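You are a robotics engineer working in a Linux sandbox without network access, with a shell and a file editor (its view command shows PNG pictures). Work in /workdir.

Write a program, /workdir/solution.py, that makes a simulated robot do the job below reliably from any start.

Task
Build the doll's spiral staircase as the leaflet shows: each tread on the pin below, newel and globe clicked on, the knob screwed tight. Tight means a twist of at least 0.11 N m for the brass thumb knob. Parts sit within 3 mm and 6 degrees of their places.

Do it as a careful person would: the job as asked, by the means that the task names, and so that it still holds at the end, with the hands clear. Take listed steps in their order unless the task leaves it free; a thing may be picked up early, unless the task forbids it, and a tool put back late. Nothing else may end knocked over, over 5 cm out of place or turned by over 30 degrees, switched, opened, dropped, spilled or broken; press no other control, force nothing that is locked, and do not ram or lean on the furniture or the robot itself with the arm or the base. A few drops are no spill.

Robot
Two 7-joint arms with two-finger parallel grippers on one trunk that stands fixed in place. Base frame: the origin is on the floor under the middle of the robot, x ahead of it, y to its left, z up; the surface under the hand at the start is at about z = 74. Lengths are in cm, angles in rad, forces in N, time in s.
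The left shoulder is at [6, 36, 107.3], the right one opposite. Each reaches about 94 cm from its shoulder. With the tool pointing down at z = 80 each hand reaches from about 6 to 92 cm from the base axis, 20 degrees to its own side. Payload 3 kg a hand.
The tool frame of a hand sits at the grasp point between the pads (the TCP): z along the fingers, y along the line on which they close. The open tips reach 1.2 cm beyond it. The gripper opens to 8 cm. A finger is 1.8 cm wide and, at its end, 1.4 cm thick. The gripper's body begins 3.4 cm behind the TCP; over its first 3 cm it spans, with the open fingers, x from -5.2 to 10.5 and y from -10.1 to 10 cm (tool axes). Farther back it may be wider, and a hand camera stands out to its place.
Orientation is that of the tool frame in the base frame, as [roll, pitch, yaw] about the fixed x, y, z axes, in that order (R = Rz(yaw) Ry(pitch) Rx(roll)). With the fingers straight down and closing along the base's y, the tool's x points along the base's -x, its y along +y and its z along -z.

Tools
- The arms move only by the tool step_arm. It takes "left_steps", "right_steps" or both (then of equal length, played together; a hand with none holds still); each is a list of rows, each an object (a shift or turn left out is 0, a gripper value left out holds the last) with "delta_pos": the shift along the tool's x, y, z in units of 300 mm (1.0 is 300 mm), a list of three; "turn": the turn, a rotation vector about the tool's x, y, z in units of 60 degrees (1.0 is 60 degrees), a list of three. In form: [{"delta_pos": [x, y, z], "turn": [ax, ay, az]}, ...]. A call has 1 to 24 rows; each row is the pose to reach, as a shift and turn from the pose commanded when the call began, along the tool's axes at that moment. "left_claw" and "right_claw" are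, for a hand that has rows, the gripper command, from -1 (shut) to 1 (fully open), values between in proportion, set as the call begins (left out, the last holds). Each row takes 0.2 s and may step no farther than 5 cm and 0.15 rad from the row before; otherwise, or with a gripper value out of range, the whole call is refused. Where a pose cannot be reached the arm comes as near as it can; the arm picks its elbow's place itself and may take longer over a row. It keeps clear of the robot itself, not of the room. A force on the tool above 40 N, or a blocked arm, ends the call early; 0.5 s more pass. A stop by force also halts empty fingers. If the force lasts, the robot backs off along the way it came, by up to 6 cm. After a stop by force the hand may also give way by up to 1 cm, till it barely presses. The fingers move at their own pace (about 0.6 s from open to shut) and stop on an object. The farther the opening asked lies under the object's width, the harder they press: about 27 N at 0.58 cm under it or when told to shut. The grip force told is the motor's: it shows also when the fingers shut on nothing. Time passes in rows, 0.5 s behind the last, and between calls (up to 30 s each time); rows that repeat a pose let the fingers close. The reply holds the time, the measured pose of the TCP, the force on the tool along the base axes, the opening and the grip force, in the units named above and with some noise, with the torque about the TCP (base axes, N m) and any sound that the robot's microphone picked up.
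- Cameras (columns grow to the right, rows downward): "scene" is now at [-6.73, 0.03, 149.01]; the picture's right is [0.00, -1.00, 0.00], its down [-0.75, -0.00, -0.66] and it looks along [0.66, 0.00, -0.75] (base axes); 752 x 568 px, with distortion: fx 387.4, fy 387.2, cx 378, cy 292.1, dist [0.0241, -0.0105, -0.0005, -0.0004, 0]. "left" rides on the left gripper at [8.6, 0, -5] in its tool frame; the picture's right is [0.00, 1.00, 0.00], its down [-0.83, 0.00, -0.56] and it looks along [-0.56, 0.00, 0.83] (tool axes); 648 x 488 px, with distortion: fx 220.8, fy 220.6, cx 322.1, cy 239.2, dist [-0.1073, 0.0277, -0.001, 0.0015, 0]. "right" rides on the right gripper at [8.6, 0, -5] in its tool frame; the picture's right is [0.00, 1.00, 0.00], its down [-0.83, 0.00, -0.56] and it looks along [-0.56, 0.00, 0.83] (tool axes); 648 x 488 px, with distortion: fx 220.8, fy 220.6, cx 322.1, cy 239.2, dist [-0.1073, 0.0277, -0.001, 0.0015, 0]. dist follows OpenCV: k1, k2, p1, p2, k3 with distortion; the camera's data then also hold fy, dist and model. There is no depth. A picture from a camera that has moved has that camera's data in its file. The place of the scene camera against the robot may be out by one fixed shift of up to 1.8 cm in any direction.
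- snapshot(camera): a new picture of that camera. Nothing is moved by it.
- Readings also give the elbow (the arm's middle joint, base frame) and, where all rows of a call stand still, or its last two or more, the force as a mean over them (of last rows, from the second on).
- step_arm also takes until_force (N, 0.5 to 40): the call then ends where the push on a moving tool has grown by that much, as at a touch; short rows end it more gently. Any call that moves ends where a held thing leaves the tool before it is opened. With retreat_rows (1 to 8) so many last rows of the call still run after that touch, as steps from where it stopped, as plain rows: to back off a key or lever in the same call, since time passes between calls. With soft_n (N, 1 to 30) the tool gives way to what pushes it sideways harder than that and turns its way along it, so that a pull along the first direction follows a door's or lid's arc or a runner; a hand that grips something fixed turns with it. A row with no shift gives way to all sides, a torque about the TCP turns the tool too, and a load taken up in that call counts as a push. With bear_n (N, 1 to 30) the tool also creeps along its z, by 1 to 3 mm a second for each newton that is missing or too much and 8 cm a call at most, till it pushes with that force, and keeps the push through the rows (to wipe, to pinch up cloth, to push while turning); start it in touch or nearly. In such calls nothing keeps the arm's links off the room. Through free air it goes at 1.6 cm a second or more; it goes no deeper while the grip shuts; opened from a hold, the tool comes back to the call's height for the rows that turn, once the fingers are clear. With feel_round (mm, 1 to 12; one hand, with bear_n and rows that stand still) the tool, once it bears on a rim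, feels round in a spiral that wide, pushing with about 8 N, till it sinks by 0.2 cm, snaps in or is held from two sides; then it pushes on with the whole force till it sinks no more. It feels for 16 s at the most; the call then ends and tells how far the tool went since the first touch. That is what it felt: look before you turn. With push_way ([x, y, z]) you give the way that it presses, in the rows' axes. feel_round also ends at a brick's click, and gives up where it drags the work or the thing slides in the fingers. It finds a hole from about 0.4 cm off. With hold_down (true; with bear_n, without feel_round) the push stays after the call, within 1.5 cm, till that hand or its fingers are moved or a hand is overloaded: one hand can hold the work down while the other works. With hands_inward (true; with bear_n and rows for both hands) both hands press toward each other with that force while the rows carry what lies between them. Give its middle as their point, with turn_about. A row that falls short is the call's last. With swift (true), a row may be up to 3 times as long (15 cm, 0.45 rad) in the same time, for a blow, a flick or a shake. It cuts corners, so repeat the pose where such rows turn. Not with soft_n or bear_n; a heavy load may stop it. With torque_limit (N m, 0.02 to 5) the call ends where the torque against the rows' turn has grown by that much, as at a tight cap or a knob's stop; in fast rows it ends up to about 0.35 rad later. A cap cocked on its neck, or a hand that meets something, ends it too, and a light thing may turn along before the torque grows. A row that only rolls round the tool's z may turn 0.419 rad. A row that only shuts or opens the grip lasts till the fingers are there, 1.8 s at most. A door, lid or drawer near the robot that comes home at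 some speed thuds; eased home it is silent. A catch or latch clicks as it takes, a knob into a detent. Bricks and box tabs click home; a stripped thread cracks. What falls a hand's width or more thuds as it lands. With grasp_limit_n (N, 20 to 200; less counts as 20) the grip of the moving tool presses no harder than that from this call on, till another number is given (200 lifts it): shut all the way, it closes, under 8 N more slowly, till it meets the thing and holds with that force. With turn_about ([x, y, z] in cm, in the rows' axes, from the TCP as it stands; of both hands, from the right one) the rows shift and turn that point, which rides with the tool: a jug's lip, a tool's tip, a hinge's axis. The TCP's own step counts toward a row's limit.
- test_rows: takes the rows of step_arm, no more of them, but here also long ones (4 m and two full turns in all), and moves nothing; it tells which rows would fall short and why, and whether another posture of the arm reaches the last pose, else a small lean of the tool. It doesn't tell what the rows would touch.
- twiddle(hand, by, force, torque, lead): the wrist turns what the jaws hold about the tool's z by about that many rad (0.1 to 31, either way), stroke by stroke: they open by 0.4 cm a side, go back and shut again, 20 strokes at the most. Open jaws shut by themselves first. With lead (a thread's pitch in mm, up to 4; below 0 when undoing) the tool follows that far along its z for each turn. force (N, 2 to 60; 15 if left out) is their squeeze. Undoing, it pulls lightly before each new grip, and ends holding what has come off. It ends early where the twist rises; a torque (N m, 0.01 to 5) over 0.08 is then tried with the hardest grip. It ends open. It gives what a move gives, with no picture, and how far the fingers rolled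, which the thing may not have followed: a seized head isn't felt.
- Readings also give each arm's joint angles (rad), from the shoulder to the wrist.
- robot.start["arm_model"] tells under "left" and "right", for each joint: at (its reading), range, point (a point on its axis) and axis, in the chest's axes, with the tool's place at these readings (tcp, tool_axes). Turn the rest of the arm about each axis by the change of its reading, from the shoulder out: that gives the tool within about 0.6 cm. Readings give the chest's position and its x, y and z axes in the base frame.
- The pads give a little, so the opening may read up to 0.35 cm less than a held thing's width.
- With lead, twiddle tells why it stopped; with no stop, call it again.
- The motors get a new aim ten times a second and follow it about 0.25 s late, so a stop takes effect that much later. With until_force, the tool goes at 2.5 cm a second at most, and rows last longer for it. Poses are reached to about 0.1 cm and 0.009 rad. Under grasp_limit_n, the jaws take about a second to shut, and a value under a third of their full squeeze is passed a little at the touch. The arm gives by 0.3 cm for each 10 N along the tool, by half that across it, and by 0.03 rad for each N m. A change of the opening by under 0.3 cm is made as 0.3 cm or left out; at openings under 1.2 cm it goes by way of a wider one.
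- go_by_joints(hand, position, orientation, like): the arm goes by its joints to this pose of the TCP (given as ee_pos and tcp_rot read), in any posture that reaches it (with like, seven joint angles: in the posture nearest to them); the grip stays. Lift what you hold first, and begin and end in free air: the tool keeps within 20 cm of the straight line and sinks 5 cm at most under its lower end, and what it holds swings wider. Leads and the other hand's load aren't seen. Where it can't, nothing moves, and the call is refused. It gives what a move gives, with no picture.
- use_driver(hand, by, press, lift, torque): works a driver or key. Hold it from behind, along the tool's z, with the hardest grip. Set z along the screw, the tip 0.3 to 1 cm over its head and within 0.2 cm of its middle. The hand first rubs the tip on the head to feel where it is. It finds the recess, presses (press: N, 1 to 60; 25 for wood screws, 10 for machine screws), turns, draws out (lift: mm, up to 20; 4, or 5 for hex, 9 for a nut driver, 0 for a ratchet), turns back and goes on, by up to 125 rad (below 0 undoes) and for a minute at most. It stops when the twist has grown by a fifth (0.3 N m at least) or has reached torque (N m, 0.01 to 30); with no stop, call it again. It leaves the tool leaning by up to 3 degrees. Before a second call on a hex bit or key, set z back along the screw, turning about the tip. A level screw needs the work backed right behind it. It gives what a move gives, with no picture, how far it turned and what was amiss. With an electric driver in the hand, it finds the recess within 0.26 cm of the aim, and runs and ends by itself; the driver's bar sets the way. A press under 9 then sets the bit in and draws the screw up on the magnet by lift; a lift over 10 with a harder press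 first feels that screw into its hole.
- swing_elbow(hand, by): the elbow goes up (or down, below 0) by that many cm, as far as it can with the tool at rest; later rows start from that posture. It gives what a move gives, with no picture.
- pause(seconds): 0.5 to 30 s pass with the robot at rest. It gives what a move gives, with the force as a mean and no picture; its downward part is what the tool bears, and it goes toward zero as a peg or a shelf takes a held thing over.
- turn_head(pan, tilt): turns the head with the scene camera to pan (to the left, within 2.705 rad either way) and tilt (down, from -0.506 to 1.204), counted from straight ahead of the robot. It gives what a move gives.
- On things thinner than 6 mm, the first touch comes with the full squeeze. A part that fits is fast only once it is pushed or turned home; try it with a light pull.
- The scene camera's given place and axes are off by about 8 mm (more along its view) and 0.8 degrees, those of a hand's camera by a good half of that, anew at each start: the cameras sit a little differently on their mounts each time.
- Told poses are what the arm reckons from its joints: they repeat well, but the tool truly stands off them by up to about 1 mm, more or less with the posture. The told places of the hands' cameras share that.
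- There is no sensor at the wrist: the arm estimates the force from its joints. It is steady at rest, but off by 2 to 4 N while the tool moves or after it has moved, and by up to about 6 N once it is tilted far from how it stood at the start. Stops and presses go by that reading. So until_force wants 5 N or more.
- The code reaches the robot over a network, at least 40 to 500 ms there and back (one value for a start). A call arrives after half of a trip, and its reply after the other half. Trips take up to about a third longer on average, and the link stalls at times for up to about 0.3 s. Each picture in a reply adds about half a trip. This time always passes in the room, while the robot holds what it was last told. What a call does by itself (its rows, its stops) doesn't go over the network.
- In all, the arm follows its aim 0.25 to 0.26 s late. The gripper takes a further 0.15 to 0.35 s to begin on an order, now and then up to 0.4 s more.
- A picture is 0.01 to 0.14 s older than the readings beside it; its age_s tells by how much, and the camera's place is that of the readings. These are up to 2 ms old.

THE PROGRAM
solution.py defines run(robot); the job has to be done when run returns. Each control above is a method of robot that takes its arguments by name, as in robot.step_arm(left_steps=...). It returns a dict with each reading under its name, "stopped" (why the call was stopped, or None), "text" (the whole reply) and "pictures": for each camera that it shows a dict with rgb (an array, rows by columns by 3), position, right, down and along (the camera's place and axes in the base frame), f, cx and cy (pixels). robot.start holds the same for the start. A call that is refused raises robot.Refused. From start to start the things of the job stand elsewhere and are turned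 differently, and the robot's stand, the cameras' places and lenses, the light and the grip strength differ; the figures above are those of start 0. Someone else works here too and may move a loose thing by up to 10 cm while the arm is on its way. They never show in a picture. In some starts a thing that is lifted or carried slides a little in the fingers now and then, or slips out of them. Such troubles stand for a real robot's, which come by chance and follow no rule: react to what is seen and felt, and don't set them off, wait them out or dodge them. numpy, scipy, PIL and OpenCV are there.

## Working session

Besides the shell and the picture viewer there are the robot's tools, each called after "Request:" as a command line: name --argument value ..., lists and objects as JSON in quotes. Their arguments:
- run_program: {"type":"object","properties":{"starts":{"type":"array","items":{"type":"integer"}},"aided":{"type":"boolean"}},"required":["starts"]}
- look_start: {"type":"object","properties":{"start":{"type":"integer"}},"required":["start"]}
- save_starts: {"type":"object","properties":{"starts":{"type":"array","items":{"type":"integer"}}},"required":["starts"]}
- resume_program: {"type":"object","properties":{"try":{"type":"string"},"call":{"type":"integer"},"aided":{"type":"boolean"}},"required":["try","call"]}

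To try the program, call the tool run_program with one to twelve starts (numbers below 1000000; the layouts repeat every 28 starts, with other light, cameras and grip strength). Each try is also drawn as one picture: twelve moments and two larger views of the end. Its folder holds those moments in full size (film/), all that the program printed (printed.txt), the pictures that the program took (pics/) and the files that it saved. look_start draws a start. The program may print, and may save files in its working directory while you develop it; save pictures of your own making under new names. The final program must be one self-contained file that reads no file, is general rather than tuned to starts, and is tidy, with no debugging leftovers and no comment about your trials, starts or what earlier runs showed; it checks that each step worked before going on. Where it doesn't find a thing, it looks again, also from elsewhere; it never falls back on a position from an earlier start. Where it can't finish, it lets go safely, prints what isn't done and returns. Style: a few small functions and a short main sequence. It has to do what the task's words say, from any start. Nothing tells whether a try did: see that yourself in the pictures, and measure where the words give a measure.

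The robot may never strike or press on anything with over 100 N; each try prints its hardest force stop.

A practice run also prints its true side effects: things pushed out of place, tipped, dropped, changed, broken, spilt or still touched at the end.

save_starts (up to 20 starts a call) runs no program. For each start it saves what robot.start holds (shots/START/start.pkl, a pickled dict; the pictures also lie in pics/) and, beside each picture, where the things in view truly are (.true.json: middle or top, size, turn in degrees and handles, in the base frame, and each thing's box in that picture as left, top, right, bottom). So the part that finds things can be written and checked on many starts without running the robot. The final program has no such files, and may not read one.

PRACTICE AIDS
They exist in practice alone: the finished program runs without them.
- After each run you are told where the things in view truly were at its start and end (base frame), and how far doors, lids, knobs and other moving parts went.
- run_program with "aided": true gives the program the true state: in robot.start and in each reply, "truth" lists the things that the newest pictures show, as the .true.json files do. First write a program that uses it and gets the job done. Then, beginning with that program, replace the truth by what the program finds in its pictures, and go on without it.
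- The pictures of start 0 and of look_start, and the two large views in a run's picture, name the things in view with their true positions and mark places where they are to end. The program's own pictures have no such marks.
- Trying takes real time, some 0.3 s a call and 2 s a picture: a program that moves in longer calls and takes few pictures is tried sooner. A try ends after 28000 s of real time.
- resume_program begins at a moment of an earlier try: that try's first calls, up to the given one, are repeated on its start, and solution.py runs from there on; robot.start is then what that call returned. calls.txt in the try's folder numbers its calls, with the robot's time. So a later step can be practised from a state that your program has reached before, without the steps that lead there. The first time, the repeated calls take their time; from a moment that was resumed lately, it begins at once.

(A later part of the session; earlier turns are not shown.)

```bash
cd /workdir; cat src/p4_models.py src/p5_fit.py src/p6_arm.py
```

```text
# ---------------------------------------------------------------- the parts

# Mean and spread of log(red / green) and log(blue / green) under white light.
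COLOURS = {"wood": ((0.28, -0.53), (0.09, 0.14)), "white": ((0.02, -0.09), (0.08, 0.10)),
           "mahogany": ((0.45, -0.22), (0.18, 0.22)), "clay": ((0.47, -0.36), (0.13, 0.16)),
           "leaf": ((-0.32, -0.50), (0.14, 0.22)), "brass": ((0.27, -1.15), (0.14, 0.40)),
           "yellow": ((0.17, -0.80), (0.09, 0.20)), "shade": ((0.10, -0.20), (0.35, 0.50))}

RISE, STEP_TURN, HOLE_RADIUS, RAIL_RADIUS = 1.6, 30.0, 5.6, 6.94


def lathe(profile, colour, at=(0, 0, 0)):
    """A convex turned piece from its (radius, height) profile."""
    rings = [polar(radius, np.arange(0, 360, 12 if radius > 0.3 else 36), z) for radius, z in profile]
    return np.concatenate(rings) + at, colour


def ball(radius, z, colour, lowest=-80):
    angles = np.radians(np.linspace(lowest, 85, 11))
    return lathe(zip(radius * np.cos(angles), z + radius * np.sin(angles)), colour)


def board(corners, colour="wood"):
    return np.array([(x, y, z) for x, y in corners for z in (0.0, 0.5)]), colour


def rail_height(degrees):
    return 5.75 + RISE * degrees / STEP_TURN


def railing(balusters, joints, height):
    """Balusters and the straight lengths of a handrail, by their angles about the hub."""
    pieces = [lathe([(0.17, 0.5), (0.17, height(a) - 0.15)], "white", polar(RAIL_RADIUS, a)) for a in balusters]
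    for ends in zip(joints, joints[1:]):
        pieces.append((np.array([polar(RAIL_RADIUS + r, a, height(a) + z) for a in ends
                                 for r in (-0.15, 0.15) for z in (-0.17, 0.17)]), "mahogany"))
    return pieces


def hub_and_hole():
    return [lathe([(0.23, 0.5)], "shade", (HOLE_RADIUS, 0, 0)),
            lathe([(0.93, 0), (0.93, RISE)], "white"), lathe([(0.37, RISE)], "shade")]


def thinned(points, spacing):
    return points[np.unique(np.floor(points / spacing), axis=0, return_index=True)[1]]


def filled(corners):
    """Points all over a convex piece."""
    corners = thinned(corners, 0.25)
    shares = np.linspace(0, 1, int(np.ptp(corners, axis=0).max() / 0.4) + 2)[:, None, None, None]
    return thinned(np.r_[corners, (shares * corners + (1 - shares) * corners[:, None]).reshape(-1, 3)], 0.55)


class Model:
    """A part as convex pieces, the lower first, with the origin in the middle of its foot."""

    def __init__(self, name, pieces):
        self.name, self.pieces = name, pieces
        self.points = np.concatenate([corners for corners, _ in pieces])
        self.cloud = np.concatenate([filled(corners) for corners, _ in pieces])
        thick = [piece for piece in pieces if np.ptp(piece[0], axis=0)[:2].min() > 0.95 and piece[1] != "mahogany" or name == "collar" and piece[1] != "shade"]
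        self.bulk = {colour: thinned(np.concatenate([filled(c) for c, k in thick if k == colour]), 0.7) for _, colour in thick}
        self.middle = (self.points.min(0) + self.points.max(0)) / 2
        self.round = np.linalg.norm(self.middle[:2]) < 0.1


BOSS = polar(HOLE_RADIUS, STEP_TURN)
TREAD = Model("tread", [
    board([(0.88, -0.14), (4.9, -0.71), (6.3, -0.68), (6.32, 1.0), (5.75, 2.9), (5.12, 3.84), (0.74, 0.57)]),
    board([(6.0, 0.96), (7.07, 1.08), (6.39, 3.27), (5.4, 2.6)]),
    *hub_and_hole(),
    lathe([(0.29, 0.5), (0.29, 1.35)], "white", BOSS), lathe([(0.29, 1.35), (0.44, RISE)], "white", BOSS),
    lathe([(0.16, RISE), (0.16, 2.3), (0.06, 2.45)], "brass", BOSS),
    *railing((11, 18, 25), (1.3, 15, 28.7), rail_height)])
LANDING = Model("landing", [
    board([(0.88, -0.14), (4.9, -0.71), (6.3, -0.68), (6.32, 1.0), (5.75, 2.9), (2.55, 6.03), (0.36, 0.86)]),
    board([(6.0, 0.96), (7.07, 1.08), (6.65, 2.6), (5.15, 4.95), (3.82, 6.04), (3.3, 5.0)]),
    *hub_and_hole(),
    *railing(range(11, 54, 7), (1.3, 15, 30, 45, 58.7), lambda a: rail_height(min(a, 30)))])
NEWEL = Model("newel", [
    lathe([(0.7, 0), (0.72, 1.25), (0.55, 1.65)], "white"),
    lathe([(0.49, 1.65), (0.61, 3.0), (0.61, 4.6), (0.42, 5.6)], "white"),
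    lathe([(0.42, 5.6), (0.66, 5.9), (0.68, 6.3)], "white"),
    lathe([(0.22, 6.3), (0.22, 6.8), (0.13, 7.0)], "brass")])
GLOBE = Model("globe", [ball(0.9, 0.92, "yellow")])
TOPIARY = Model("topiary", [
    lathe([(0.97, 0), (1.19, 1.7), (1.17, 2.0)], "clay"), ball(1.18, 3.96, "leaf")])
COLLAR = Model("collar", [
    lathe([(0.86, 0), (0.88, 0.25), (0.64, 1.0)], "mahogany"),
    lathe([(0.64, 1.0), (0.88, 1.85), (0.88, 2.0)], "mahogany"), lathe([(0.38, 2.0)], "shade")])
KNOB = Model("knob", [
    lathe([(1.0, 0), (1.13, 0.12), (1.22, 1.3), (1.04, 1.55), (0.74, 1.8), (0.4, 2.0)], "brass"),
    lathe([(0.18, 2.0), (0.12, 2.57)], "brass")])

# The base, in the frame of the floor's middle.
ROD_FOOT, NEWEL_FOOT, RING_FOOT = (0.8, 0, 0), (-7.72, 2.6, 0), (7.0, 7.8, 0)
ROD_LENGTH, PIN_LENGTH = 22.25, 0.9
ROD = Model("rod", [lathe([(0.35, 0), (0.35, ROD_LENGTH)], "brass")])
ROD_TIP = Model("rod tip", [lathe([(0.35, -6), (0.35, -0.95)], "brass"), lathe([(0.26, -0.95), (0.26, 0)], "brass")])
PIN = Model("pin", [lathe([(0.24, 0), (0.24, 0.77), (0.1, 0.92)], "brass")])
RING = Model("ring", [lathe([(1.48, 0), (1.48, 0.37)], "brass")])
# The dark pads of the fully open gripper, in the tool's frame.
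PADS = Model("pads", [(np.array(list(itertools.product((-0.86, 0.86), sides, (-0.635, 0.855)))), "shade")
                      for sides in ((-4.91, -4.01), (4.01, 4.91))])


# ---------------------------------------------------------------- fitting a model to pictures

FIXED, WIDE, GOOD_FIT = 1e-4, (8, 6, 4, 3, 2, 2), 0.26


def likeness(rgb, colour):
    """How much white-balanced pixels look like a colour, from 0 to 1."""
    mean, spread = COLOURS[colour]
    logs = np.log(rgb + 3)
    red, blue = logs[..., 0] - logs[..., 1], logs[..., 2] - logs[..., 1]
    return np.exp(-0.5 * (((red - mean[0]) / spread[0]) ** 2 + ((blue - mean[1]) / spread[1]) ** 2))


def finger_boxes(opening):
    """Middle and half size, in the tool's frame, of each finger's tip and root."""
    return [box for side in (-1, 1) for box in (((0, side * (opening / 2 + 0.7), 0.1), (0.95, 0.7, 1.1)),
                                                ((0, side * (opening / 2 + 1.8), -2.3), (1.05, 1.2, 1.3)))]


def in_sight(view, points):
    """Which points lie in the picture and are not hidden by the hand that took it."""
    seen = view.inside(view.project(points), 4)
    to_tool = inverse(view.tool)
    eye = carry(to_tool, view.eye)
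    slope = 1 / (carry(to_tool, points) - eye + 1e-9)
    fingers = [] if view.opening is None else finger_boxes(view.opening)
    for middle, half in fingers + [((0, 0, -13.4), (2.0, 30, 10))]:
        faces = [(np.array(middle) + sign * (np.array(half) + 0.12) - eye) * slope for sign in (-1, 1)]
        enters, leaves = np.minimum(*faces).max(-1), np.maximum(*faces).min(-1)
        seen &= (enters > leaves) | (enters > 1) | (leaves < 0)
    return seen


def outline(view, model, at):
    """Points on the model's visible colour edges, their outward directions and their colours."""
    zoom, spacing = 3, 1.5
    pixels = [view.project(carry(at, corners)) for corners, _ in model.pieces]
    low = np.concatenate(pixels).min(0) - 3
    size = np.minimum(np.concatenate(pixels).max(0) + 3 - low, 500)
    canvas = np.zeros(np.ceil(size[::-1] * zoom).astype(int), np.uint8)
    points, normals, inks = [], [], []
    order = range(len(pixels)) if carry(inverse(at), view.eye)[2] > 0 else reversed(range(len(pixels)))
    for index in order:
        (corners, colour), flat = model.pieces[index], pixels[index]
        ink = list(COLOURS).index(colour) + 1
        hull = cv2.convexHull(np.float32(flat), returnPoints=False)[:, 0]
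        cv2.fillConvexPoly(canvas, np.int32((flat[hull] - low) * zoom * 8), ink, shift=3)
        following = np.roll(hull, -1)
        sides = flat[following] - flat[hull]
        ends = np.cumsum(np.linalg.norm(sides, axis=1))
        along = np.arange(0.5, min(ends[-1], 1500), spacing)
        side = np.searchsorted(ends, along)
        back = ((ends[side] - along) / np.linalg.norm(sides[side], axis=1))[:, None]
        points.append(corners[following[side]] * (1 - back) + corners[hull[side]] * back)
        normals.append(unit(sides[side] @ [[0, -1], [1, 0]]))
        inks.append(np.full(len(side), ink))
    points, normals, inks = (np.concatenate(a) for a in (points, normals, inks))
    spots = view.project(carry(at, points))

    def ink_at(offset):
        cols, rows = np.rint((spots + offset * normals - low) * zoom).astype(int).T
        return canvas[np.clip(rows, 0, len(canvas) - 1), np.clip(cols, 0, canvas.shape[1] - 1)]

    keep = (ink_at(-0.7) == inks) & (ink_at(0.7) != inks) & (ink_at(1.6) != inks)
    keep &= in_sight(view, carry(at, points))
    return points[keep], normals[keep], inks[keep] - 1


def edges(view, spots, normals, colours, reach):
    """How far out from each spot the edge of its colour lies, in pixels, and how clear it is."""
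    offsets = np.arange(-reach - 3, reach + 3.1, 0.5)
    strips = sample(view.smooth, spots[:, None] + offsets[:, None] * normals[:, None])
    tones = strips @ np.float32([[0.25, 0.7, 0.4], [0.25, 0, -0.8], [0.25, -0.7, 0.4]])
    change = np.gradient(tones, 0.5, axis=1)
    slope = np.linalg.norm(change, axis=2) / (0.5 * tones[..., 0] + 25)
    fits, polarity = np.zeros(slope.shape), np.ones(slope.shape)
    for index in np.unique(colours):
        name, rows = list(COLOURS)[index], colours == index
        fits[rows] = likeness(strips[rows], name)
        if name in ("shade", "mahogany"):
            polarity[rows] = np.where(change[rows, :, 0] > 0, 1, 0.0 if name == "shade" else 0.5)

    def out(values, pixels):
        return np.roll(values, -int(2 * pixels), 1)[:, 6:-6]

    middle, offsets = out(slope, 0), offsets[6:-6]
    # A bright background bleeds into a dark part, so its colour is then read farther in.
    within = np.maximum.reduce([out(fits, -1), out(fits, -1.5), out(fits, -3) * (out(change[..., 0], 0) > 0)])
    score = (middle >= out(slope, -0.5)) * (middle > out(slope, 0.5)) * np.tanh(middle / 0.15) * out(polarity, 0)
    score *= (0.1 + 0.9 * within) * (1 - 0.6 * out(fits, 1.5) * (colours != list(COLOURS).index("shade"))[:, None])
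    best = (score * np.exp(-0.5 * (offsets / reach) ** 2)).argmax(1)
    rows = np.arange(len(spots))
    before, peak, after = (slope[rows, best + k] for k in (5, 6, 7))
    fine = np.clip(0.25 * (after - before) / np.maximum(2 * peak - before - after, 1e-6), -0.25, 0.25)
    return offsets[best] + fine, score[rows, best]


def nudged(at, model, change):
    """A pose shifted and turned about the model's middle."""
    middle = carry(at, model.middle)
    axes = turn(change[3:]) @ at[:3, :3]
    return pose(middle + change[:3] - axes @ model.middle, axes)


def fit(views, model, guess, slack=(1.0, 0.3), reaches=(5, 4, 3, 2, 2)):
    """The pose near a guess at which a model's outline suits the views, and how well (0 to 1).

    `slack` is how far the guess may be off, in cm and rad: one value each, or three.
    """
    stiffness = np.diag(np.concatenate([np.broadcast_to(s, 3) for s in slack]) ** -2.0)
    at, quality = guess, 0.0
    for reach in reaches:
        effects, gaps, weights = [], [], []
        for view in views:
            points, normals, colours = outline(view, model, at)
            if len(points) < 8:
                continue
            spots = view.project(carry(at, points))
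            gap, weight = edges(view, spots, normals, colours, reach)
            shifted = [view.project(carry(nudged(at, model, 1e-3 * way), points)) for way in np.eye(6)]
            effects.append(np.sum((shifted - spots) * normals, 2).T * 1e3)
            gaps.append(gap)
            weights.append(weight)
        if not gaps:
            return guess, 0.0
        effect, gap, weight = (np.concatenate(a) for a in (effects, gaps, weights))
        drift = np.r_[carry(at, model.middle) - carry(guess, model.middle), turn_vector(at[:3, :3] @ guess[:3, :3].T)]
        change = np.zeros(6)
        for tolerance in np.geomspace(0.7 * reach, 0.3 * reach, 5):
            trust = weight / (1 + ((gap - effect @ change) / tolerance) ** 2) ** 2 / reach
            change = np.linalg.solve(effect.T * trust @ effect + stiffness, effect.T * trust @ gap - stiffness @ drift)
        at = nudged(at, model, change)
        quality = np.mean(weight / (1 + (gap - effect @ change) ** 4))
    return at, quality


# ---------------------------------------------------------------- arms

EASY_POSTURE = np.array([0.0, 0.2, 0.0, 1.9, 0.0, 1.0, 0.0])
EMPTY = 0.15


def eased(length):
    """Shares of a move that is `length` full-speed rows long, with a soft start and stop."""
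    count = int(np.ceil(1.6 * length)) + 1
    return (1 - np.cos(np.linspace(0, np.pi, count + 1)[1:])) / 2


def line(start, goal, shares):
    spin = turn_vector(start[:3, :3].T @ goal[:3, :3])
    return [pose(start[:3, 3] + s * (goal[:3, 3] - start[:3, 3]), start[:3, :3] @ turn(s * spin))
            for s in shares]


def smooth_line(start, goal, pace=4.5):
    """The rows of a straight move, of at most `pace` cm each."""
    distance, angle = apart(start, goal)
    return line(start, goal, eased(max(distance / pace, angle / 8)))


def rows_from(start, path):
    steps = [inverse(start) @ goal for goal in path]
    return [{"delta_pos": (step[:3, 3] / 30).tolist(),
             "turn": (turn_vector(step[:3, :3]) / (np.pi / 3)).tolist()} for step in steps]


class Arm:
    """One arm: its readings, its kinematics, its moves and its camera."""

    def __init__(self, robot, hand):
        self.robot, self.hand = robot, hand
        self.mount, self.cast = np.zeros(6), np.ones(3)
        self.side = 1 if hand == "left" else -1
        # The part in the fingers, its pose in the tool's frame, and the opening that frees it.
        self.load, self.held, self.wide = None, None, 8.0
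        self.heard = ""
        model = robot.start["arm_model"][hand]
        chest = pose(robot.start["chest position"], np.transpose(robot.start["chest axes"]))
        self.rest, self.limits = np.array(model["at"]), np.array(model["range"])
        self.pivots = carry(chest, model["point"])
        self.hinges = unit(np.array(model["axis"]) @ chest[:3, :3].T)
        self.rest_tool = chest @ pose(model["tcp"], np.transpose(model["tool_axes"]))
        self.read(robot.start)

    def read(self, reply):
        angles = reply[self.hand + "_tcp_rot"]
        self.aim = self.pose = pose(reply[self.hand + "_ee_pos"], Rotation.from_euler("xyz", angles).as_matrix())
        self.joints = np.array(reply[self.hand + "_joint angles"])
        self.opening = reply[self.hand + "_grip_width"]
        self.heard += reply["text"].partition("heard:")[2]
        if self.load and self.opening < EMPTY:
            name, self.load = self.load.model.name, None
            raise Trouble(f"the {name} has slipped out of the fingers")
        return reply

    def call(self, control, **arguments):
        try:
            return self.read(getattr(self.robot, control)(**arguments))
        except self.robot.Refused as refusal:
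            raise Trouble(f"the {self.hand} arm refused a move ({refusal})") from refusal

    def to_hold(self, target, height=0.0):
        """The tool's pose that puts the held part at, or some height over, a target."""
        return moved(target, height * UP) @ inverse(self.held)

    def height_over(self, target):
        return (self.pose @ self.held)[2, 3] - target[2, 3]

    def forward(self, joints):
        """Tool poses, and the places and axes of the joints, for rows of joint angles."""
        frame = np.tile(np.eye(4), (len(joints), 1, 1))
        pivots, hinges = [], []
        for pivot, hinge, angle in zip(self.pivots, self.hinges, (joints - self.rest).T):
            pivots.append(frame[:, :3, :3] @ pivot + frame[:, :3, 3])
            hinges.append(frame[:, :3, :3] @ hinge)
            step = np.tile(np.eye(4), (len(joints), 1, 1))
            step[:, :3, :3] = turn(angle[:, None] * hinge)
            step[:, :3, 3] = pivot - step[:, :3, :3] @ pivot
            frame = frame @ step
        return frame @ self.rest_tool, np.stack(pivots, 1), np.stack(hinges, 1)

    def postures(self, goals):
        """Elbow-up joint angles for tool poses."""
        goals = np.reshape(goals, (-1, 4, 4))
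        joints = np.tile(EASY_POSTURE, (len(goals), 1))
        towards = goals[:, :3, 3] - 20 * goals[:, :3, 2] - self.pivots[0]
        joints[:, 0] = joints[:, 2] = np.arctan2(towards[:, 1], towards[:, 0]) * self.hinges[0, 2] / 2
        for _ in range(25):
            tools, pivots, hinges = self.forward(joints)
            error = np.c_[goals[:, :3, 3] - tools[:, :3, 3], 30 * np.cross(tools[:, :3, 2], goals[:, :3, 2])]
            pointing = hinges - (hinges @ tools[:, :3, 2:3]) * tools[:, None, :3, 2]
            effect = np.concatenate([np.cross(hinges, tools[:, None, :3, 3] - pivots), 30 * pointing], 2)
            effect = effect[:, :6]
            push = np.linalg.solve(effect.transpose(0, 2, 1) @ effect + 4 * np.eye(6), error[..., None])
            step = (effect @ push)[..., 0]
            joints[:, :6] += step / np.maximum(1, 2 * np.abs(step).max(1, keepdims=True))
            joints = np.clip(joints, *self.limits.T)
            joints[:, 3] = np.maximum(joints[:, 3], 0.5)
        tools, pivots, hinges = self.forward(joints)
        roll = np.arctan2(np.sum(np.cross(tools[:, :3, 0], goals[:, :3, 0]) * hinges[:, 6], 1),
                          np.sum(tools[:, :3, 0] * goals[:, :3, 0], 1))
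        middle = self.limits[6].mean()
        joints[:, 6] = middle + np.radians(wrap(np.degrees(roll - middle)))
        return joints

    def track(self, joints, path):
        """The joint angles with which the arm follows a path from a posture: it always moves them least."""
        trail = []
        for goal in path:
            for _ in range(2):
                (at,), (pivots,), (hinges,) = self.forward(joints[None])
                effect = np.c_[np.cross(hinges, at[:3, 3] - pivots), 30 * hinges]
                error = np.r_[goal[:3, 3] - at[:3, 3], 30 * turn_vector(goal[:3, :3] @ at[:3, :3].T)]
                step = effect @ np.linalg.solve(effect.T @ effect + np.eye(6), error)
                joints = np.clip(joints + step, *self.limits.T)
            trail.append(joints)
        return np.array(trail)

    def limbs(self, joints, goals):
        """Points along the forearm, and the reach to spare in cm, for postures that are meant for tool poses."""
        tools, pivots, hinges = self.forward(joints)
        miss = np.linalg.norm((goals - tools)[:, :3] * [20, 20, 20, 1], axis=(1, 2))
        stretch = np.linalg.norm(self.pivots[3] - self.pivots[0]) + np.linalg.norm(self.pivots[4] - self.pivots[3])
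        spare = stretch - np.linalg.norm(pivots[:, 4] - pivots[:, 0], axis=1)
        to_limit = np.minimum(joints - self.limits[:, 0], self.limits[:, 1] - joints).min(1)
        forearm = np.linspace(pivots[:, 3], pivots[:, 4], 9, axis=1)
        side_plate = forearm[:, 4:] - self.side * hinges[:, 5:6] * np.linspace(3, 7.5, 5)[:, None]
        return np.concatenate([forearm, side_plate], 1), np.minimum(spare, 15 * (to_limit - 0.1)) - miss

    def follow(self, path, opening=None, **options):
        """Runs through a path; the last reply tells if it was stopped."""
        if opening is not None:
            options[self.hand + "_claw"] = float(np.clip(opening / 4 - 1, -1, 1))
        for first in range(0, len(path), 23):
            chunk = path[max(first - 1, 0):first + 23]
            reply = self.call("step_arm", **{self.hand + "_steps": rows_from(self.aim, chunk)}, **options)
            distance, angle = apart(self.pose, chunk[-1])
            if reply["stopped"] or distance > 1.0 or angle > 5:
                break
            if distance < 0.15 and angle < 0.8:
                self.aim = line(chunk[-1], self.pose, [0.25])[0]
        return reply

    def check_arrival(self, reply, goal):
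        distance, angle = apart(self.pose, goal)
        if reply["stopped"] or distance > 0.5 or angle > 3:
            raise Trouble(f"the {self.hand} arm fell short on its way ({reply['stopped'] or 'out of reach'})")

    def run(self, *corners):
        """Moves straight from corner to corner, in free air."""
        legs = [leg for leg in zip((self.aim, *corners), corners) if max(apart(*leg)) > 0.2]
        if legs:
            path = [step for leg in legs for step in smooth_line(*leg)] + [corners[-1]]
            self.check_arrival(self.follow(path), corners[-1])

    def swing(self, goal, posture):
        """Goes by the joints to a pose and a posture, and tells if the robot agreed to that."""
        angles = Rotation.from_matrix(goal[:3, :3]).as_euler("xyz")
        try:
            reply = self.robot.go_by_joints(hand=self.hand, position=goal[:3, 3].tolist(),
                                            orientation=angles.tolist(), like=posture.tolist())
        except self.robot.Refused:
            return False
        self.check_arrival(self.read(reply), goal)
        return True

    def glide(self, goal, pace=4.5, **options):
        """Moves straight, by at most `pace` cm a row."""
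        return self.follow(smooth_line(self.aim, goal, pace) + [goal], **options)

    def grip(self, opening):
        return self.follow([self.aim], opening)

    def view(self):
        reply = self.robot.snapshot(camera=self.hand)
        view = View(reply["pictures"][self.hand], self.hand, self.pose, self.opening)
        return view.correct(self.mount).balance(self.cast)
```

```bash
cd /workdir; cat src/p7_room.py src/p8_plan.py
```

```text
# ---------------------------------------------------------------- room to move

TABLE_Z, MAT_HEIGHT = 74.0, 0.9
MAT = np.array([(-21.2, -38.8), (10.1, 38.8)])
# Middle and half size, in the tool's frame, of the gripper's body, its camera and the wrist.
BODY = [((0, 0, -7.2), (2.0, 10.2, 3.8)), ((0, 0, -9.5), (3.2, 10.2, 1.5)), ((-4.0, 0, -6.6), (1.3, 1.6, 1.8)),
        ((6.4, 0, -6.8), (4.4, 2.0, 2.2)), ((0, 0, -20), (4.6, 4.6, 9)), ((0, -6.5, -14), (3.5, 3.2, 3))]
LINK_RADIUS = 6.0


class Thing:
    """A part, and where it is thought to be."""

    def __init__(self, model, at, placed=False):
        self.model, self.pose, self.placed = model, at, placed

    @property
    def cloud(self):
        return carry(self.pose, self.model.cloud)

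    @property
    def middle(self):
        return carry(self.pose, self.model.middle)


def box_corners(boxes):
    signs = np.array(list(itertools.product((-1, 1), repeat=3)))
    return np.concatenate([np.array(middle) + signs * half for middle, half in boxes])


def box_gaps(tools, boxes, points):
    """For each tool pose, the least distance between boxes that ride on it and some points."""
    middles, halves = np.float32(boxes).transpose(1, 0, 2)
    gaps = []
    for at in tools:
        local = np.float32((points - at[:3, 3]) @ at[:3, :3])
        x, y, z = local.T
        local = local[(np.abs(x - 2.7) < 11.2) & (np.abs(y) < 13.3) & (z < 4.3), None]
        outside = np.maximum(np.abs(local - middles) - halves, 0)
        gaps.append(np.sqrt(np.einsum("ijk,ijk->ij", outside, outside).min(initial=9)))
    return np.array(gaps)


def ride(tools, points):
    """Points of the tool's frame, for each of several tool poses."""
    return points @ tools[:, :3, :3].transpose(0, 2, 1) + tools[:, None, :3, 3]


class Room:
    """The robot, the base of the staircase and the parts around it."""

    def __init__(self, robot):
        self.robot = robot
        self.arms = [Arm(robot, hand) for hand in HANDS]
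        self.arms[0].other, self.arms[1].other = self.arms[::-1]
        self.floor, self.things, self.finished = None, [], []
        # Scores of grasps worked out so far, and the grasps that have failed in the present step.
        self.known, self.setbacks = {}, []

    def on_floor(self, point):
        return self.floor @ shift(*point)

    def level(self, points):
        """The height of the table, the mat or the floor under some points."""
        flat = carry(inverse(self.floor), points)[..., :2]
        on_mat = np.all((flat > MAT[0]) & (flat < MAT[1]), -1)
        below = np.where(chequer(flat) != 0, 0, FLOOR_HEIGHT - MAT_HEIGHT * on_mat)
        return self.floor[2, 3] - below

    def wall_gaps(self, points):
        """How far points are from the leaflet behind the floor, the back shelf and the side wall."""
        x, y, z = np.moveaxis(carry(inverse(self.floor), points), -1, 0)
        leaflet = np.maximum.reduce([(12.5 + 0.42 * z - x) * 0.92, np.abs(y) - 26, z - 27.5])
        return np.minimum.reduce([leaflet, 32 - x, y + 68])

    def lacks(self, model):
        return KIT[model] - sum(thing.model is model for thing in self.things)

    def admit(self, thing):
        """Adds a part that was found, unless the kit has no more of them or its room is taken."""
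        shared = [np.mean(cKDTree(other.cloud).query(thing.cloud)[0] < 0.45) for other in self.things]
        if self.lacks(thing.model) and max(shared, default=0) < 0.2:
            self.things.append(thing)

    def fixtures(self):
        """Points on the rod, the ring and the floor's rim."""
        along = np.linspace(-4, 4, 25)
        rim = np.array([point for a in along for b in (-4, 4) for point in ((a, b, 0), (b, a, 0))]) * [*SQUARE, 0]
        return carry(self.floor, np.concatenate([rim, ROD.cloud + ROD_FOOT, RING.cloud + RING_FOOT]))

    def obstacles(self, arm, skip):
        """Points on the base, the parked other hand and all parts but one."""
        clouds = [self.fixtures(), carry(self.parking(arm.other), box_corners(BODY))]
        return np.concatenate(clouds + [thing.cloud for thing in self.things if thing is not skip])

    def threaded(self, at):
        """How far down the rod a part at some pose is; 0 if it is not on it."""
        x, y, z = (inverse(self.on_floor(ROD_FOOT)) @ at)[:3, 3]
        return max(ROD_LENGTH - z, 0) * (np.hypot(x, y) < 0.7)

    def shoulder_gaps(self, points):
        """How far points are from the foot and the shoulder of either arm."""
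        distance = np.min([np.linalg.norm((points - arm.pivots[0])[..., :2], axis=-1) for arm in self.arms], 0)
        return distance - np.interp(points[..., 2] - self.arms[0].pivots[0, 2], (-20, -8, 12, 30), (10, 15, 15, 10))

    def margins(self, arm, tools, opening, grasped=None, with_load=True, joints=None):
        """The gap round an arm and its reach to spare at tool poses; the fingers may be near a part to be grasped."""
        tools, fingers = np.array(tools), finger_boxes(opening)
        points = self.obstacles(arm, arm.load)
        links, spare = arm.limbs(arm.postures(tools) if joints is None else joints, tools)
        tips, body = ride(tools, box_corners(fingers)), ride(tools, box_corners(BODY))
        tree = cKDTree(points)
        gaps = [box_gaps(tools, BODY + fingers, points), self.shoulder_gaps(body).min(1),
                8 * (tips[..., 2] - self.level(tips) - 0.05).min(1), (body[..., 2] - self.level(body)).min(1),
                self.wall_gaps(np.concatenate([tips, body], 1)).min(1),
                np.minimum(self.wall_gaps(links), tree.query(links, distance_upper_bound=12)[0]).min(1) - LINK_RADIUS]
        if arm.load and with_load:
            load = ride(tools @ arm.held, arm.load.model.cloud)
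            gaps += [self.wall_gaps(load).min(1), tree.query(load, distance_upper_bound=4)[0].min(1)]
        if grasped:
            gaps.append(3 * box_gaps(tools, BODY + fingers, grasped.cloud))
        return np.minimum.reduce(gaps), spare

    def reach(self, arm, goal):
        """Takes a hand to a goal, and tells if there was a clear way."""
        return Trip(self, arm, goal).go()

    def travel(self, arm, goal):
        if not self.reach(arm, goal):
            raise Trouble(f"no clear way for the {arm.hand} arm")

    def parking(self, arm):
        return tool((68, self.floor[1, 3] + 46 * arm.side, TABLE_Z + 34), 180)

    def is_parked(self, arm):
        return apart(arm.pose, self.parking(arm))[0] < 1

    def park(self, arm):
        """Takes a hand out of the way, to its own side; if need be the robot finds the way itself."""
        goal = self.parking(arm)
        if not (self.is_parked(arm) or self.reach(arm, goal)):
            arm.glide(moved(arm.pose, 8 * UP), 1.0, until_force=10)
            if not arm.swing(goal, arm.postures(goal)[0]):
                raise Trouble(f"the {arm.hand} arm cannot get out of the way")


class Trip:
    """A move through free air that ends in the posture with which the goal was planned."""

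    def __init__(self, room, arm, goal):
        self.room, self.arm, self.goal = room, arm, goal
        self.posture, self.ends = arm.postures(goal)[0], np.array([arm.pose, goal])
        gaps, _ = room.margins(arm, self.ends, arm.opening, joints=np.array([arm.joints, self.posture]))
        self.end_gaps = np.minimum(0.7 * gaps, gaps - 0.1)

    def is_clear(self, tools, joints):
        """Whether the arm is within its reach and keeps a gap of 2 cm, or less near an end that is itself tight."""
        away = np.linalg.norm(tools[:, None, :2, 3] - self.ends[:, :2, 3], axis=2)
        gaps, spare = self.room.margins(self.arm, tools, self.arm.opening, joints=joints)
        return np.all(gaps > np.minimum(self.end_gaps + 0.15 * away, 2).min(1)) and spare.min() > -0.5

    def straight(self, joints, start, end):
        """The posture at the end of a straight move, if that is clear."""
        distance, angle = apart(start, end)
        if max(distance, angle) < 0.2:
            return joints
        path = np.array(line(start, end, np.linspace(0, 1, int(distance / 2.5 + angle / 12) + 3)[1:]))
        trail = self.arm.track(joints, path)
        return trail[-1] if self.is_clear(path, trail) else None

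    def suits(self, joints, wanted):
        return joints is not None and np.abs(joints - wanted).max() < 0.15 + 0.1 * np.clip(self.end_gaps[1], 0, 2)

    def swings(self, joints, wanted):
        """Postures a short swing apart that lead to another without sagging; none if that way is not clear."""
        arm = self.arm
        stops = np.linspace(joints, wanted, int(np.abs(wanted - joints).max() / 1.3) + 2)
        tools = arm.forward(stops)[0]
        tools[:, 2, 3] = np.maximum(tools[:, 2, 3], np.linspace(*tools[[0, -1], 2, 3], len(stops)))
        stops = np.array([arm.track(stop, [at, at])[-1] for stop, at in zip(stops, tools)])
        trail = np.concatenate([np.linspace(a, b, int(np.abs(b - a).sum() / 0.2) + 3)[1:]
                                for a, b in zip(stops, stops[1:])])
        return stops[1:] if self.is_clear(arm.forward(trail)[0], trail) else stops[:0]

    def crossings(self):
        """Poses over the hand and over the goal between which to cross, the low and direct ones first."""
        arm, goal = self.arm, self.goal
        hanging = 1 + goal[2, 3] - carry(goal @ arm.held, arm.load.model.cloud)[:, 2].min() if arm.load else 3.0
        home = arm.pivots[0] + [45, 0, 0]
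        for height in np.arange(max(self.ends[:, 2, 3].min(), TABLE_Z + 10 + hanging), TABLE_Z + 50, 4):
            for pull in (0, 0.2, 0.6):
                yield [moved(end, pull * (home - end[:3, 3]) * [1, 1, 0] + max(height - end[2, 3], 0) * UP)
                       for end in (arm.pose, goal)]

    def go(self):
        """Moves straight, or else up, across and down; across by the joints where a line would wind the arm."""
        arm, goal = self.arm, self.goal
        if self.suits(self.straight(arm.joints, arm.pose, goal), self.posture):
            arm.run(goal)
            return True
        for over_hand, over_goal in self.crossings():
            risen = self.straight(arm.joints, arm.pose, over_hand)
            poised = None if risen is None else self.straight(self.posture, goal, over_goal)
            if poised is None:
                continue
            if self.suits(self.straight(risen, over_hand, over_goal), poised):
                arm.run(over_hand, over_goal, goal)
                return True
            stops = self.swings(risen, poised)
            if len(stops):
                arm.run(over_hand)
                if all(map(arm.swing, [*arm.forward(stops)[0][:-1], over_goal], stops)):
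                    arm.run(goal)
                    return True
        return False


# ---------------------------------------------------------------- choosing a grasp

LOOK_HEIGHT = 7.0
CLICKING, FASTENED = (NEWEL, GLOBE), (NEWEL, GLOBE, KNOB)
# Scores of a grasp: about the gap round the hand in cm, and up to 1 more for reach to spare.
SCANT, AMPLE = 1.2, 2.1


class Grasp:
    """Where the tool sits on a part, how wide the part is there, and how unwelcome that hold is."""

    def __init__(self, kind, site, tilt, back, width, cost):
        self.pose = site @ tool((0, 0, 0), 0, tilt) @ shift(z=-back)
        self.kind, self.tilt, self.width, self.cost = kind, tilt, width, cost
        self.opening = width + 1.7


def rail_grasps(degrees):
    site = about("z", degrees) @ shift(RAIL_RADIUS - 0.05, 0, rail_height(min(degrees, 30)) - 0.1)
    return [Grasp("rail", site @ about("z", facing), tilt, 0.0, 0.36, abs(tilt - 35) / 150)
            for facing in (-90, 90) for tilt in (-55, -45, -30, -15, 0, 15, 30, 45, 55, 65)]


def hub_grasps(degrees):
    square = [Grasp("hub", about("z", degrees + facing) @ shift(z=1.1), tilt, 0.6, 1.84, 0.8)
              for facing in (0, 180) for tilt in range(-60, 61, 20)]
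    return square + [Grasp("hub", about("z", degrees + facing) @ shift(z=1.35), tilt, 0.6, 1.84, 1.2)
                     for facing in (-35, 35, 145, 215) for tilt in (-25, 0, 25)]


def waist_grasps(height, width, backs):
    return [Grasp("waist", shift(z=height), tilt, back, width, abs(tilt) / 50 + back / 2)
            for tilt in range(-90, 91, 15) for back in backs]


GRASPS = {TREAD: rail_grasps(22.5) + hub_grasps(15),
          LANDING: rail_grasps(22.5) + rail_grasps(37.5) + hub_grasps(30),
          TOPIARY: waist_grasps(2.9, 2.36, (0, 0.7)), NEWEL: waist_grasps(4.1, 1.22, (0, 0.8)),
          GLOBE: waist_grasps(0.95, 1.74, (0.5, 0.8)), COLLAR: waist_grasps(1.0, 1.76, (0.5, 0.8)) + waist_grasps(1.5, 1.76, (0.4,)),
          KNOB: waist_grasps(0.85, 2.42, (0.55,)) + waist_grasps(1.15, 2.42, (0.78,))}
GRASPS = {model: sorted(grasps, key=lambda grasp: grasp.cost) for model, grasps in GRASPS.items()}


def backed(at, distance):
    """A tool's pose drawn between up and back, the way that open fingers slide off a part."""
    return moved(at, distance * unit(UP - at[2, 1] * at[:3, 1] - 0.5 * at[:3, 2]))


def ease(room, arm, thing, grasp, at, rise=0.0):
    """How roomy a grasp is on a part at a pose, and that pose, turned as suits best if the part is round.

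    The hand must also be free while it lifts the part by `rise`.
    """
    key = (arm, thing, grasp, at.tobytes(), rise, room.things is room.finished)
    if key in room.known:
        return room.known[key]
    options = at @ np.array([about("z", angle) for angle in range(0, 360, 15 if thing.model.round else 360)])
    tools = options @ grasp.pose
    others = copy.copy(room)
    others.things = [other for other in room.things if other is not thing]
    stages = [backed(t, height) for height in (0, 3, LOOK_HEIGHT) for t in tools]
    stages += [moved(t, height * UP) for height in np.arange(rise, 2, -4) for t in tools]
    margins = others.margins(arm, stages, grasp.opening, Thing(thing.model, at))
    margins = np.reshape(margins, (2, -1, len(options)))
    # A hand that draws back from a place need not get all the way up.
    margins[1, 2] += 2 * (rise > 0)
    gap, spare = margins.min(1)
    score = np.minimum(gap, 1.5) + np.minimum(spare, 6) / 6 + 0.05 * np.minimum(gap, 3) + 0.01 * np.minimum(spare, 15)
    score -= 0.04 * max(-arm.side * at[1, 3] - 13, 0)
    score[(gap < 0.35) | (spare < 0.5)] = -np.inf
    room.known[key] = score.max(), options[score.argmax()]
    return room.known[key]


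class Plan:
    """One arm taking one part from its start to a target."""

    def __init__(self, score, arm, thing, grasp, start, place, target):
        self.score, self.arm, self.thing, self.grasp = score, arm, thing, grasp
        self.start, self.place, self.target = start, place, target


def score_of(plan):
    return plan.score if plan else -np.inf


class Place:
    """Where a part is to go, the pin, ring or rod that guides it there, and the grasps that suit."""

    def __init__(self, room, model, at, guide=None, allowed=lambda grasp: True):
        self.room, self.model, self.pose, self.guide = room, model, at, guide
        self.grasps = list(filter(allowed, GRASPS[model]))
        self.rise = carry(guide.pose, guide.model.points)[:, 2].max() - at[2, 3] if guide else 0.0

    def loose(self):
        """The parts that could go here."""
        return [thing for thing in self.room.things if thing.model is self.model and not thing.placed]

    def is_filled(self):
        """Whether a part sits here; a loose one that only has to rest here then counts as placed."""
        for thing in self.room.things:
            distance, angle = apart(thing.pose, self.pose)
            seated = distance < 0.45 and (lean(thing.pose) if self.model.round else angle) < 5
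            if thing.model is self.model and (thing.placed if self.model in FASTENED else seated):
                thing.placed = True
                return True
        return False

    def on_the_way(self):
        """Rough poses of a part that was lost on its way down into this place."""
        return [self.pose @ shift(z=height) @ about("z", angle) for height in np.arange(0, self.rise, 0.8)
                for angle in ((0,) if self.model.round else (0, -12, 12))]

    def plan(self, things):
        """The roomiest way to bring one of some like parts here, if there is any."""
        best = None
        for grasp, arm in itertools.product(self.grasps, self.room.arms):
            if best and best.score > 2.5 - grasp.cost:
                break
            for thing in things:
                at_start, start = ease(self.room, arm, thing, grasp, thing.pose, self.room.threaded(thing.pose))
                if 0.9 * at_start + 0.28 - grasp.cost > score_of(best):
                    at_target, target = ease(self.room, arm, things[0], grasp, self.pose, self.rise + 1)
                    score = 0.8 * min(at_start, at_target) + 0.1 * (at_start + at_target) - grasp.cost
                    score -= 0.4 * self.room.setbacks.count((arm, grasp))
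                    if score > score_of(best):
                        best = Plan(score, arm, thing, grasp, start, self, target)
        return best


def standing_places(room, model, count):
    """Upright poses for a part at some well-spaced spots on the mat, the emptiest first."""
    spots = carry(room.floor, [(x, y, MAT_HEIGHT - FLOOR_HEIGHT) for x in (-15.5, -11, -6, 0) for y in range(-30, 31, 3)
                               if x < -15 or abs(y) > 17])
    loads = [arm.load for arm in room.arms]
    taken = np.concatenate([room.fixtures()] + [thing.cloud for thing in room.things if thing not in loads])
    space = cKDTree(taken[:, :2]).query(spots[:, :2])[0]
    chosen = []
    for index in np.argsort(-np.minimum(space, 13) + 0.03 * np.abs(spots[:, 1] - room.floor[1, 3])):
        if space[index] > (3.5 if model.round else 5.5) and all(np.linalg.norm(spots[index] - spot) > 10 for spot in chosen):
            chosen.append(spots[index])
    return [pose(spot) @ about("z", angle) @ shift(*-model.middle[:2])
            for spot in chosen[:count] for angle in range(0, 360, 45)]


def plan_stopover(room, things, onward):
    """A way to stand one of some like parts on the mat, at a spot that `onward` scores well."""
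    model, best = things[0].model, None
    spots = [(onward(Thing(model, at)), at) for at in standing_places(room, model, 4)[::8 if model.round else 1]]
    for score, at in sorted(spots, key=lambda spot: -spot[0])[:8]:
        if score <= score_of(best):
            break
        plan = Place(room, model, at).plan(things)
        if plan:
            plan.score = min(plan.score + 0.5, score)
            best = max(best, plan, key=score_of)
    return best


def plan_way(room, things, place):
    """The best way to bring one of some like parts to a place: directly, or by a stopover on the mat."""
    direct = place.plan(things)
    if score_of(direct) > 0.9:
        return direct
    stopover = plan_stopover(room, things, lambda thing: score_of(place.plan([thing])))
    return stopover if score_of(stopover) > score_of(direct) + 0.3 else direct


def access(room, thing):
    """How roomy it will be to pick a part up once the staircase stands, up to a score that is ample."""
    finished, best, ample = copy.copy(room), -1.0, AMPLE - 0.5 * thing.model.round
    finished.things = room.finished
    for grasp, arm in itertools.product(GRASPS[thing.model], room.arms):
        if best < ample and grasp.cost < 0.9:
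            best = max(best, ease(finished, arm, thing, grasp, thing.pose)[0] - grasp.cost)
    return min(best, ample)


def plan_aside(room, thing):
    """A way to move a part to a spot where it will be easy to get at."""
    def roomy(stood):
        return access(room, stood) if access(room, stood) > SCANT + 0.2 else -np.inf

    return plan_stopover(room, [thing], roomy)


def choose(room, place):
    """The next move toward filling a place; parts that the staircase would shut in go first."""
    if not place.loose():
        raise Trouble(f"no loose {place.model.name} is in sight")
    room.known.clear()
    threaded = [thing for thing in place.loose() if room.threaded(thing.pose)]
    plan = plan_way(room, threaded, place) if threaded else None
    later = {thing: access(room, thing) for thing in room.things if not thing.placed}
    others = [thing for thing in later if thing.model is not place.model]
    for thing in others:
        if not plan and later[thing] < SCANT and thing.model in (LANDING, COLLAR, KNOB):
            aside = plan_aside(room, thing)
            plan = aside if score_of(aside) > later[thing] + 0.6 else None
    if plan:
        return plan
    for low, high in ((-1, SCANT), (SCANT, AMPLE), (AMPLE, np.inf)):
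        things = [thing for thing in place.loose() if low <= later[thing] < high]
        if things and score_of(plan) < 0.9:
            plan = max(plan, plan_way(room, things, place), key=score_of)
    nearness = {thing: min(np.linalg.norm(thing.middle - mine.middle) for mine in place.loose()) for thing in others}
    for neighbour in sorted(others, key=nearness.get):
        if not plan and nearness[neighbour] < 12:
            plan = plan_aside(room, neighbour)
    if not plan:
        raise Trouble(f"the fingers cannot get at the {place.model.name}")
    return plan
```

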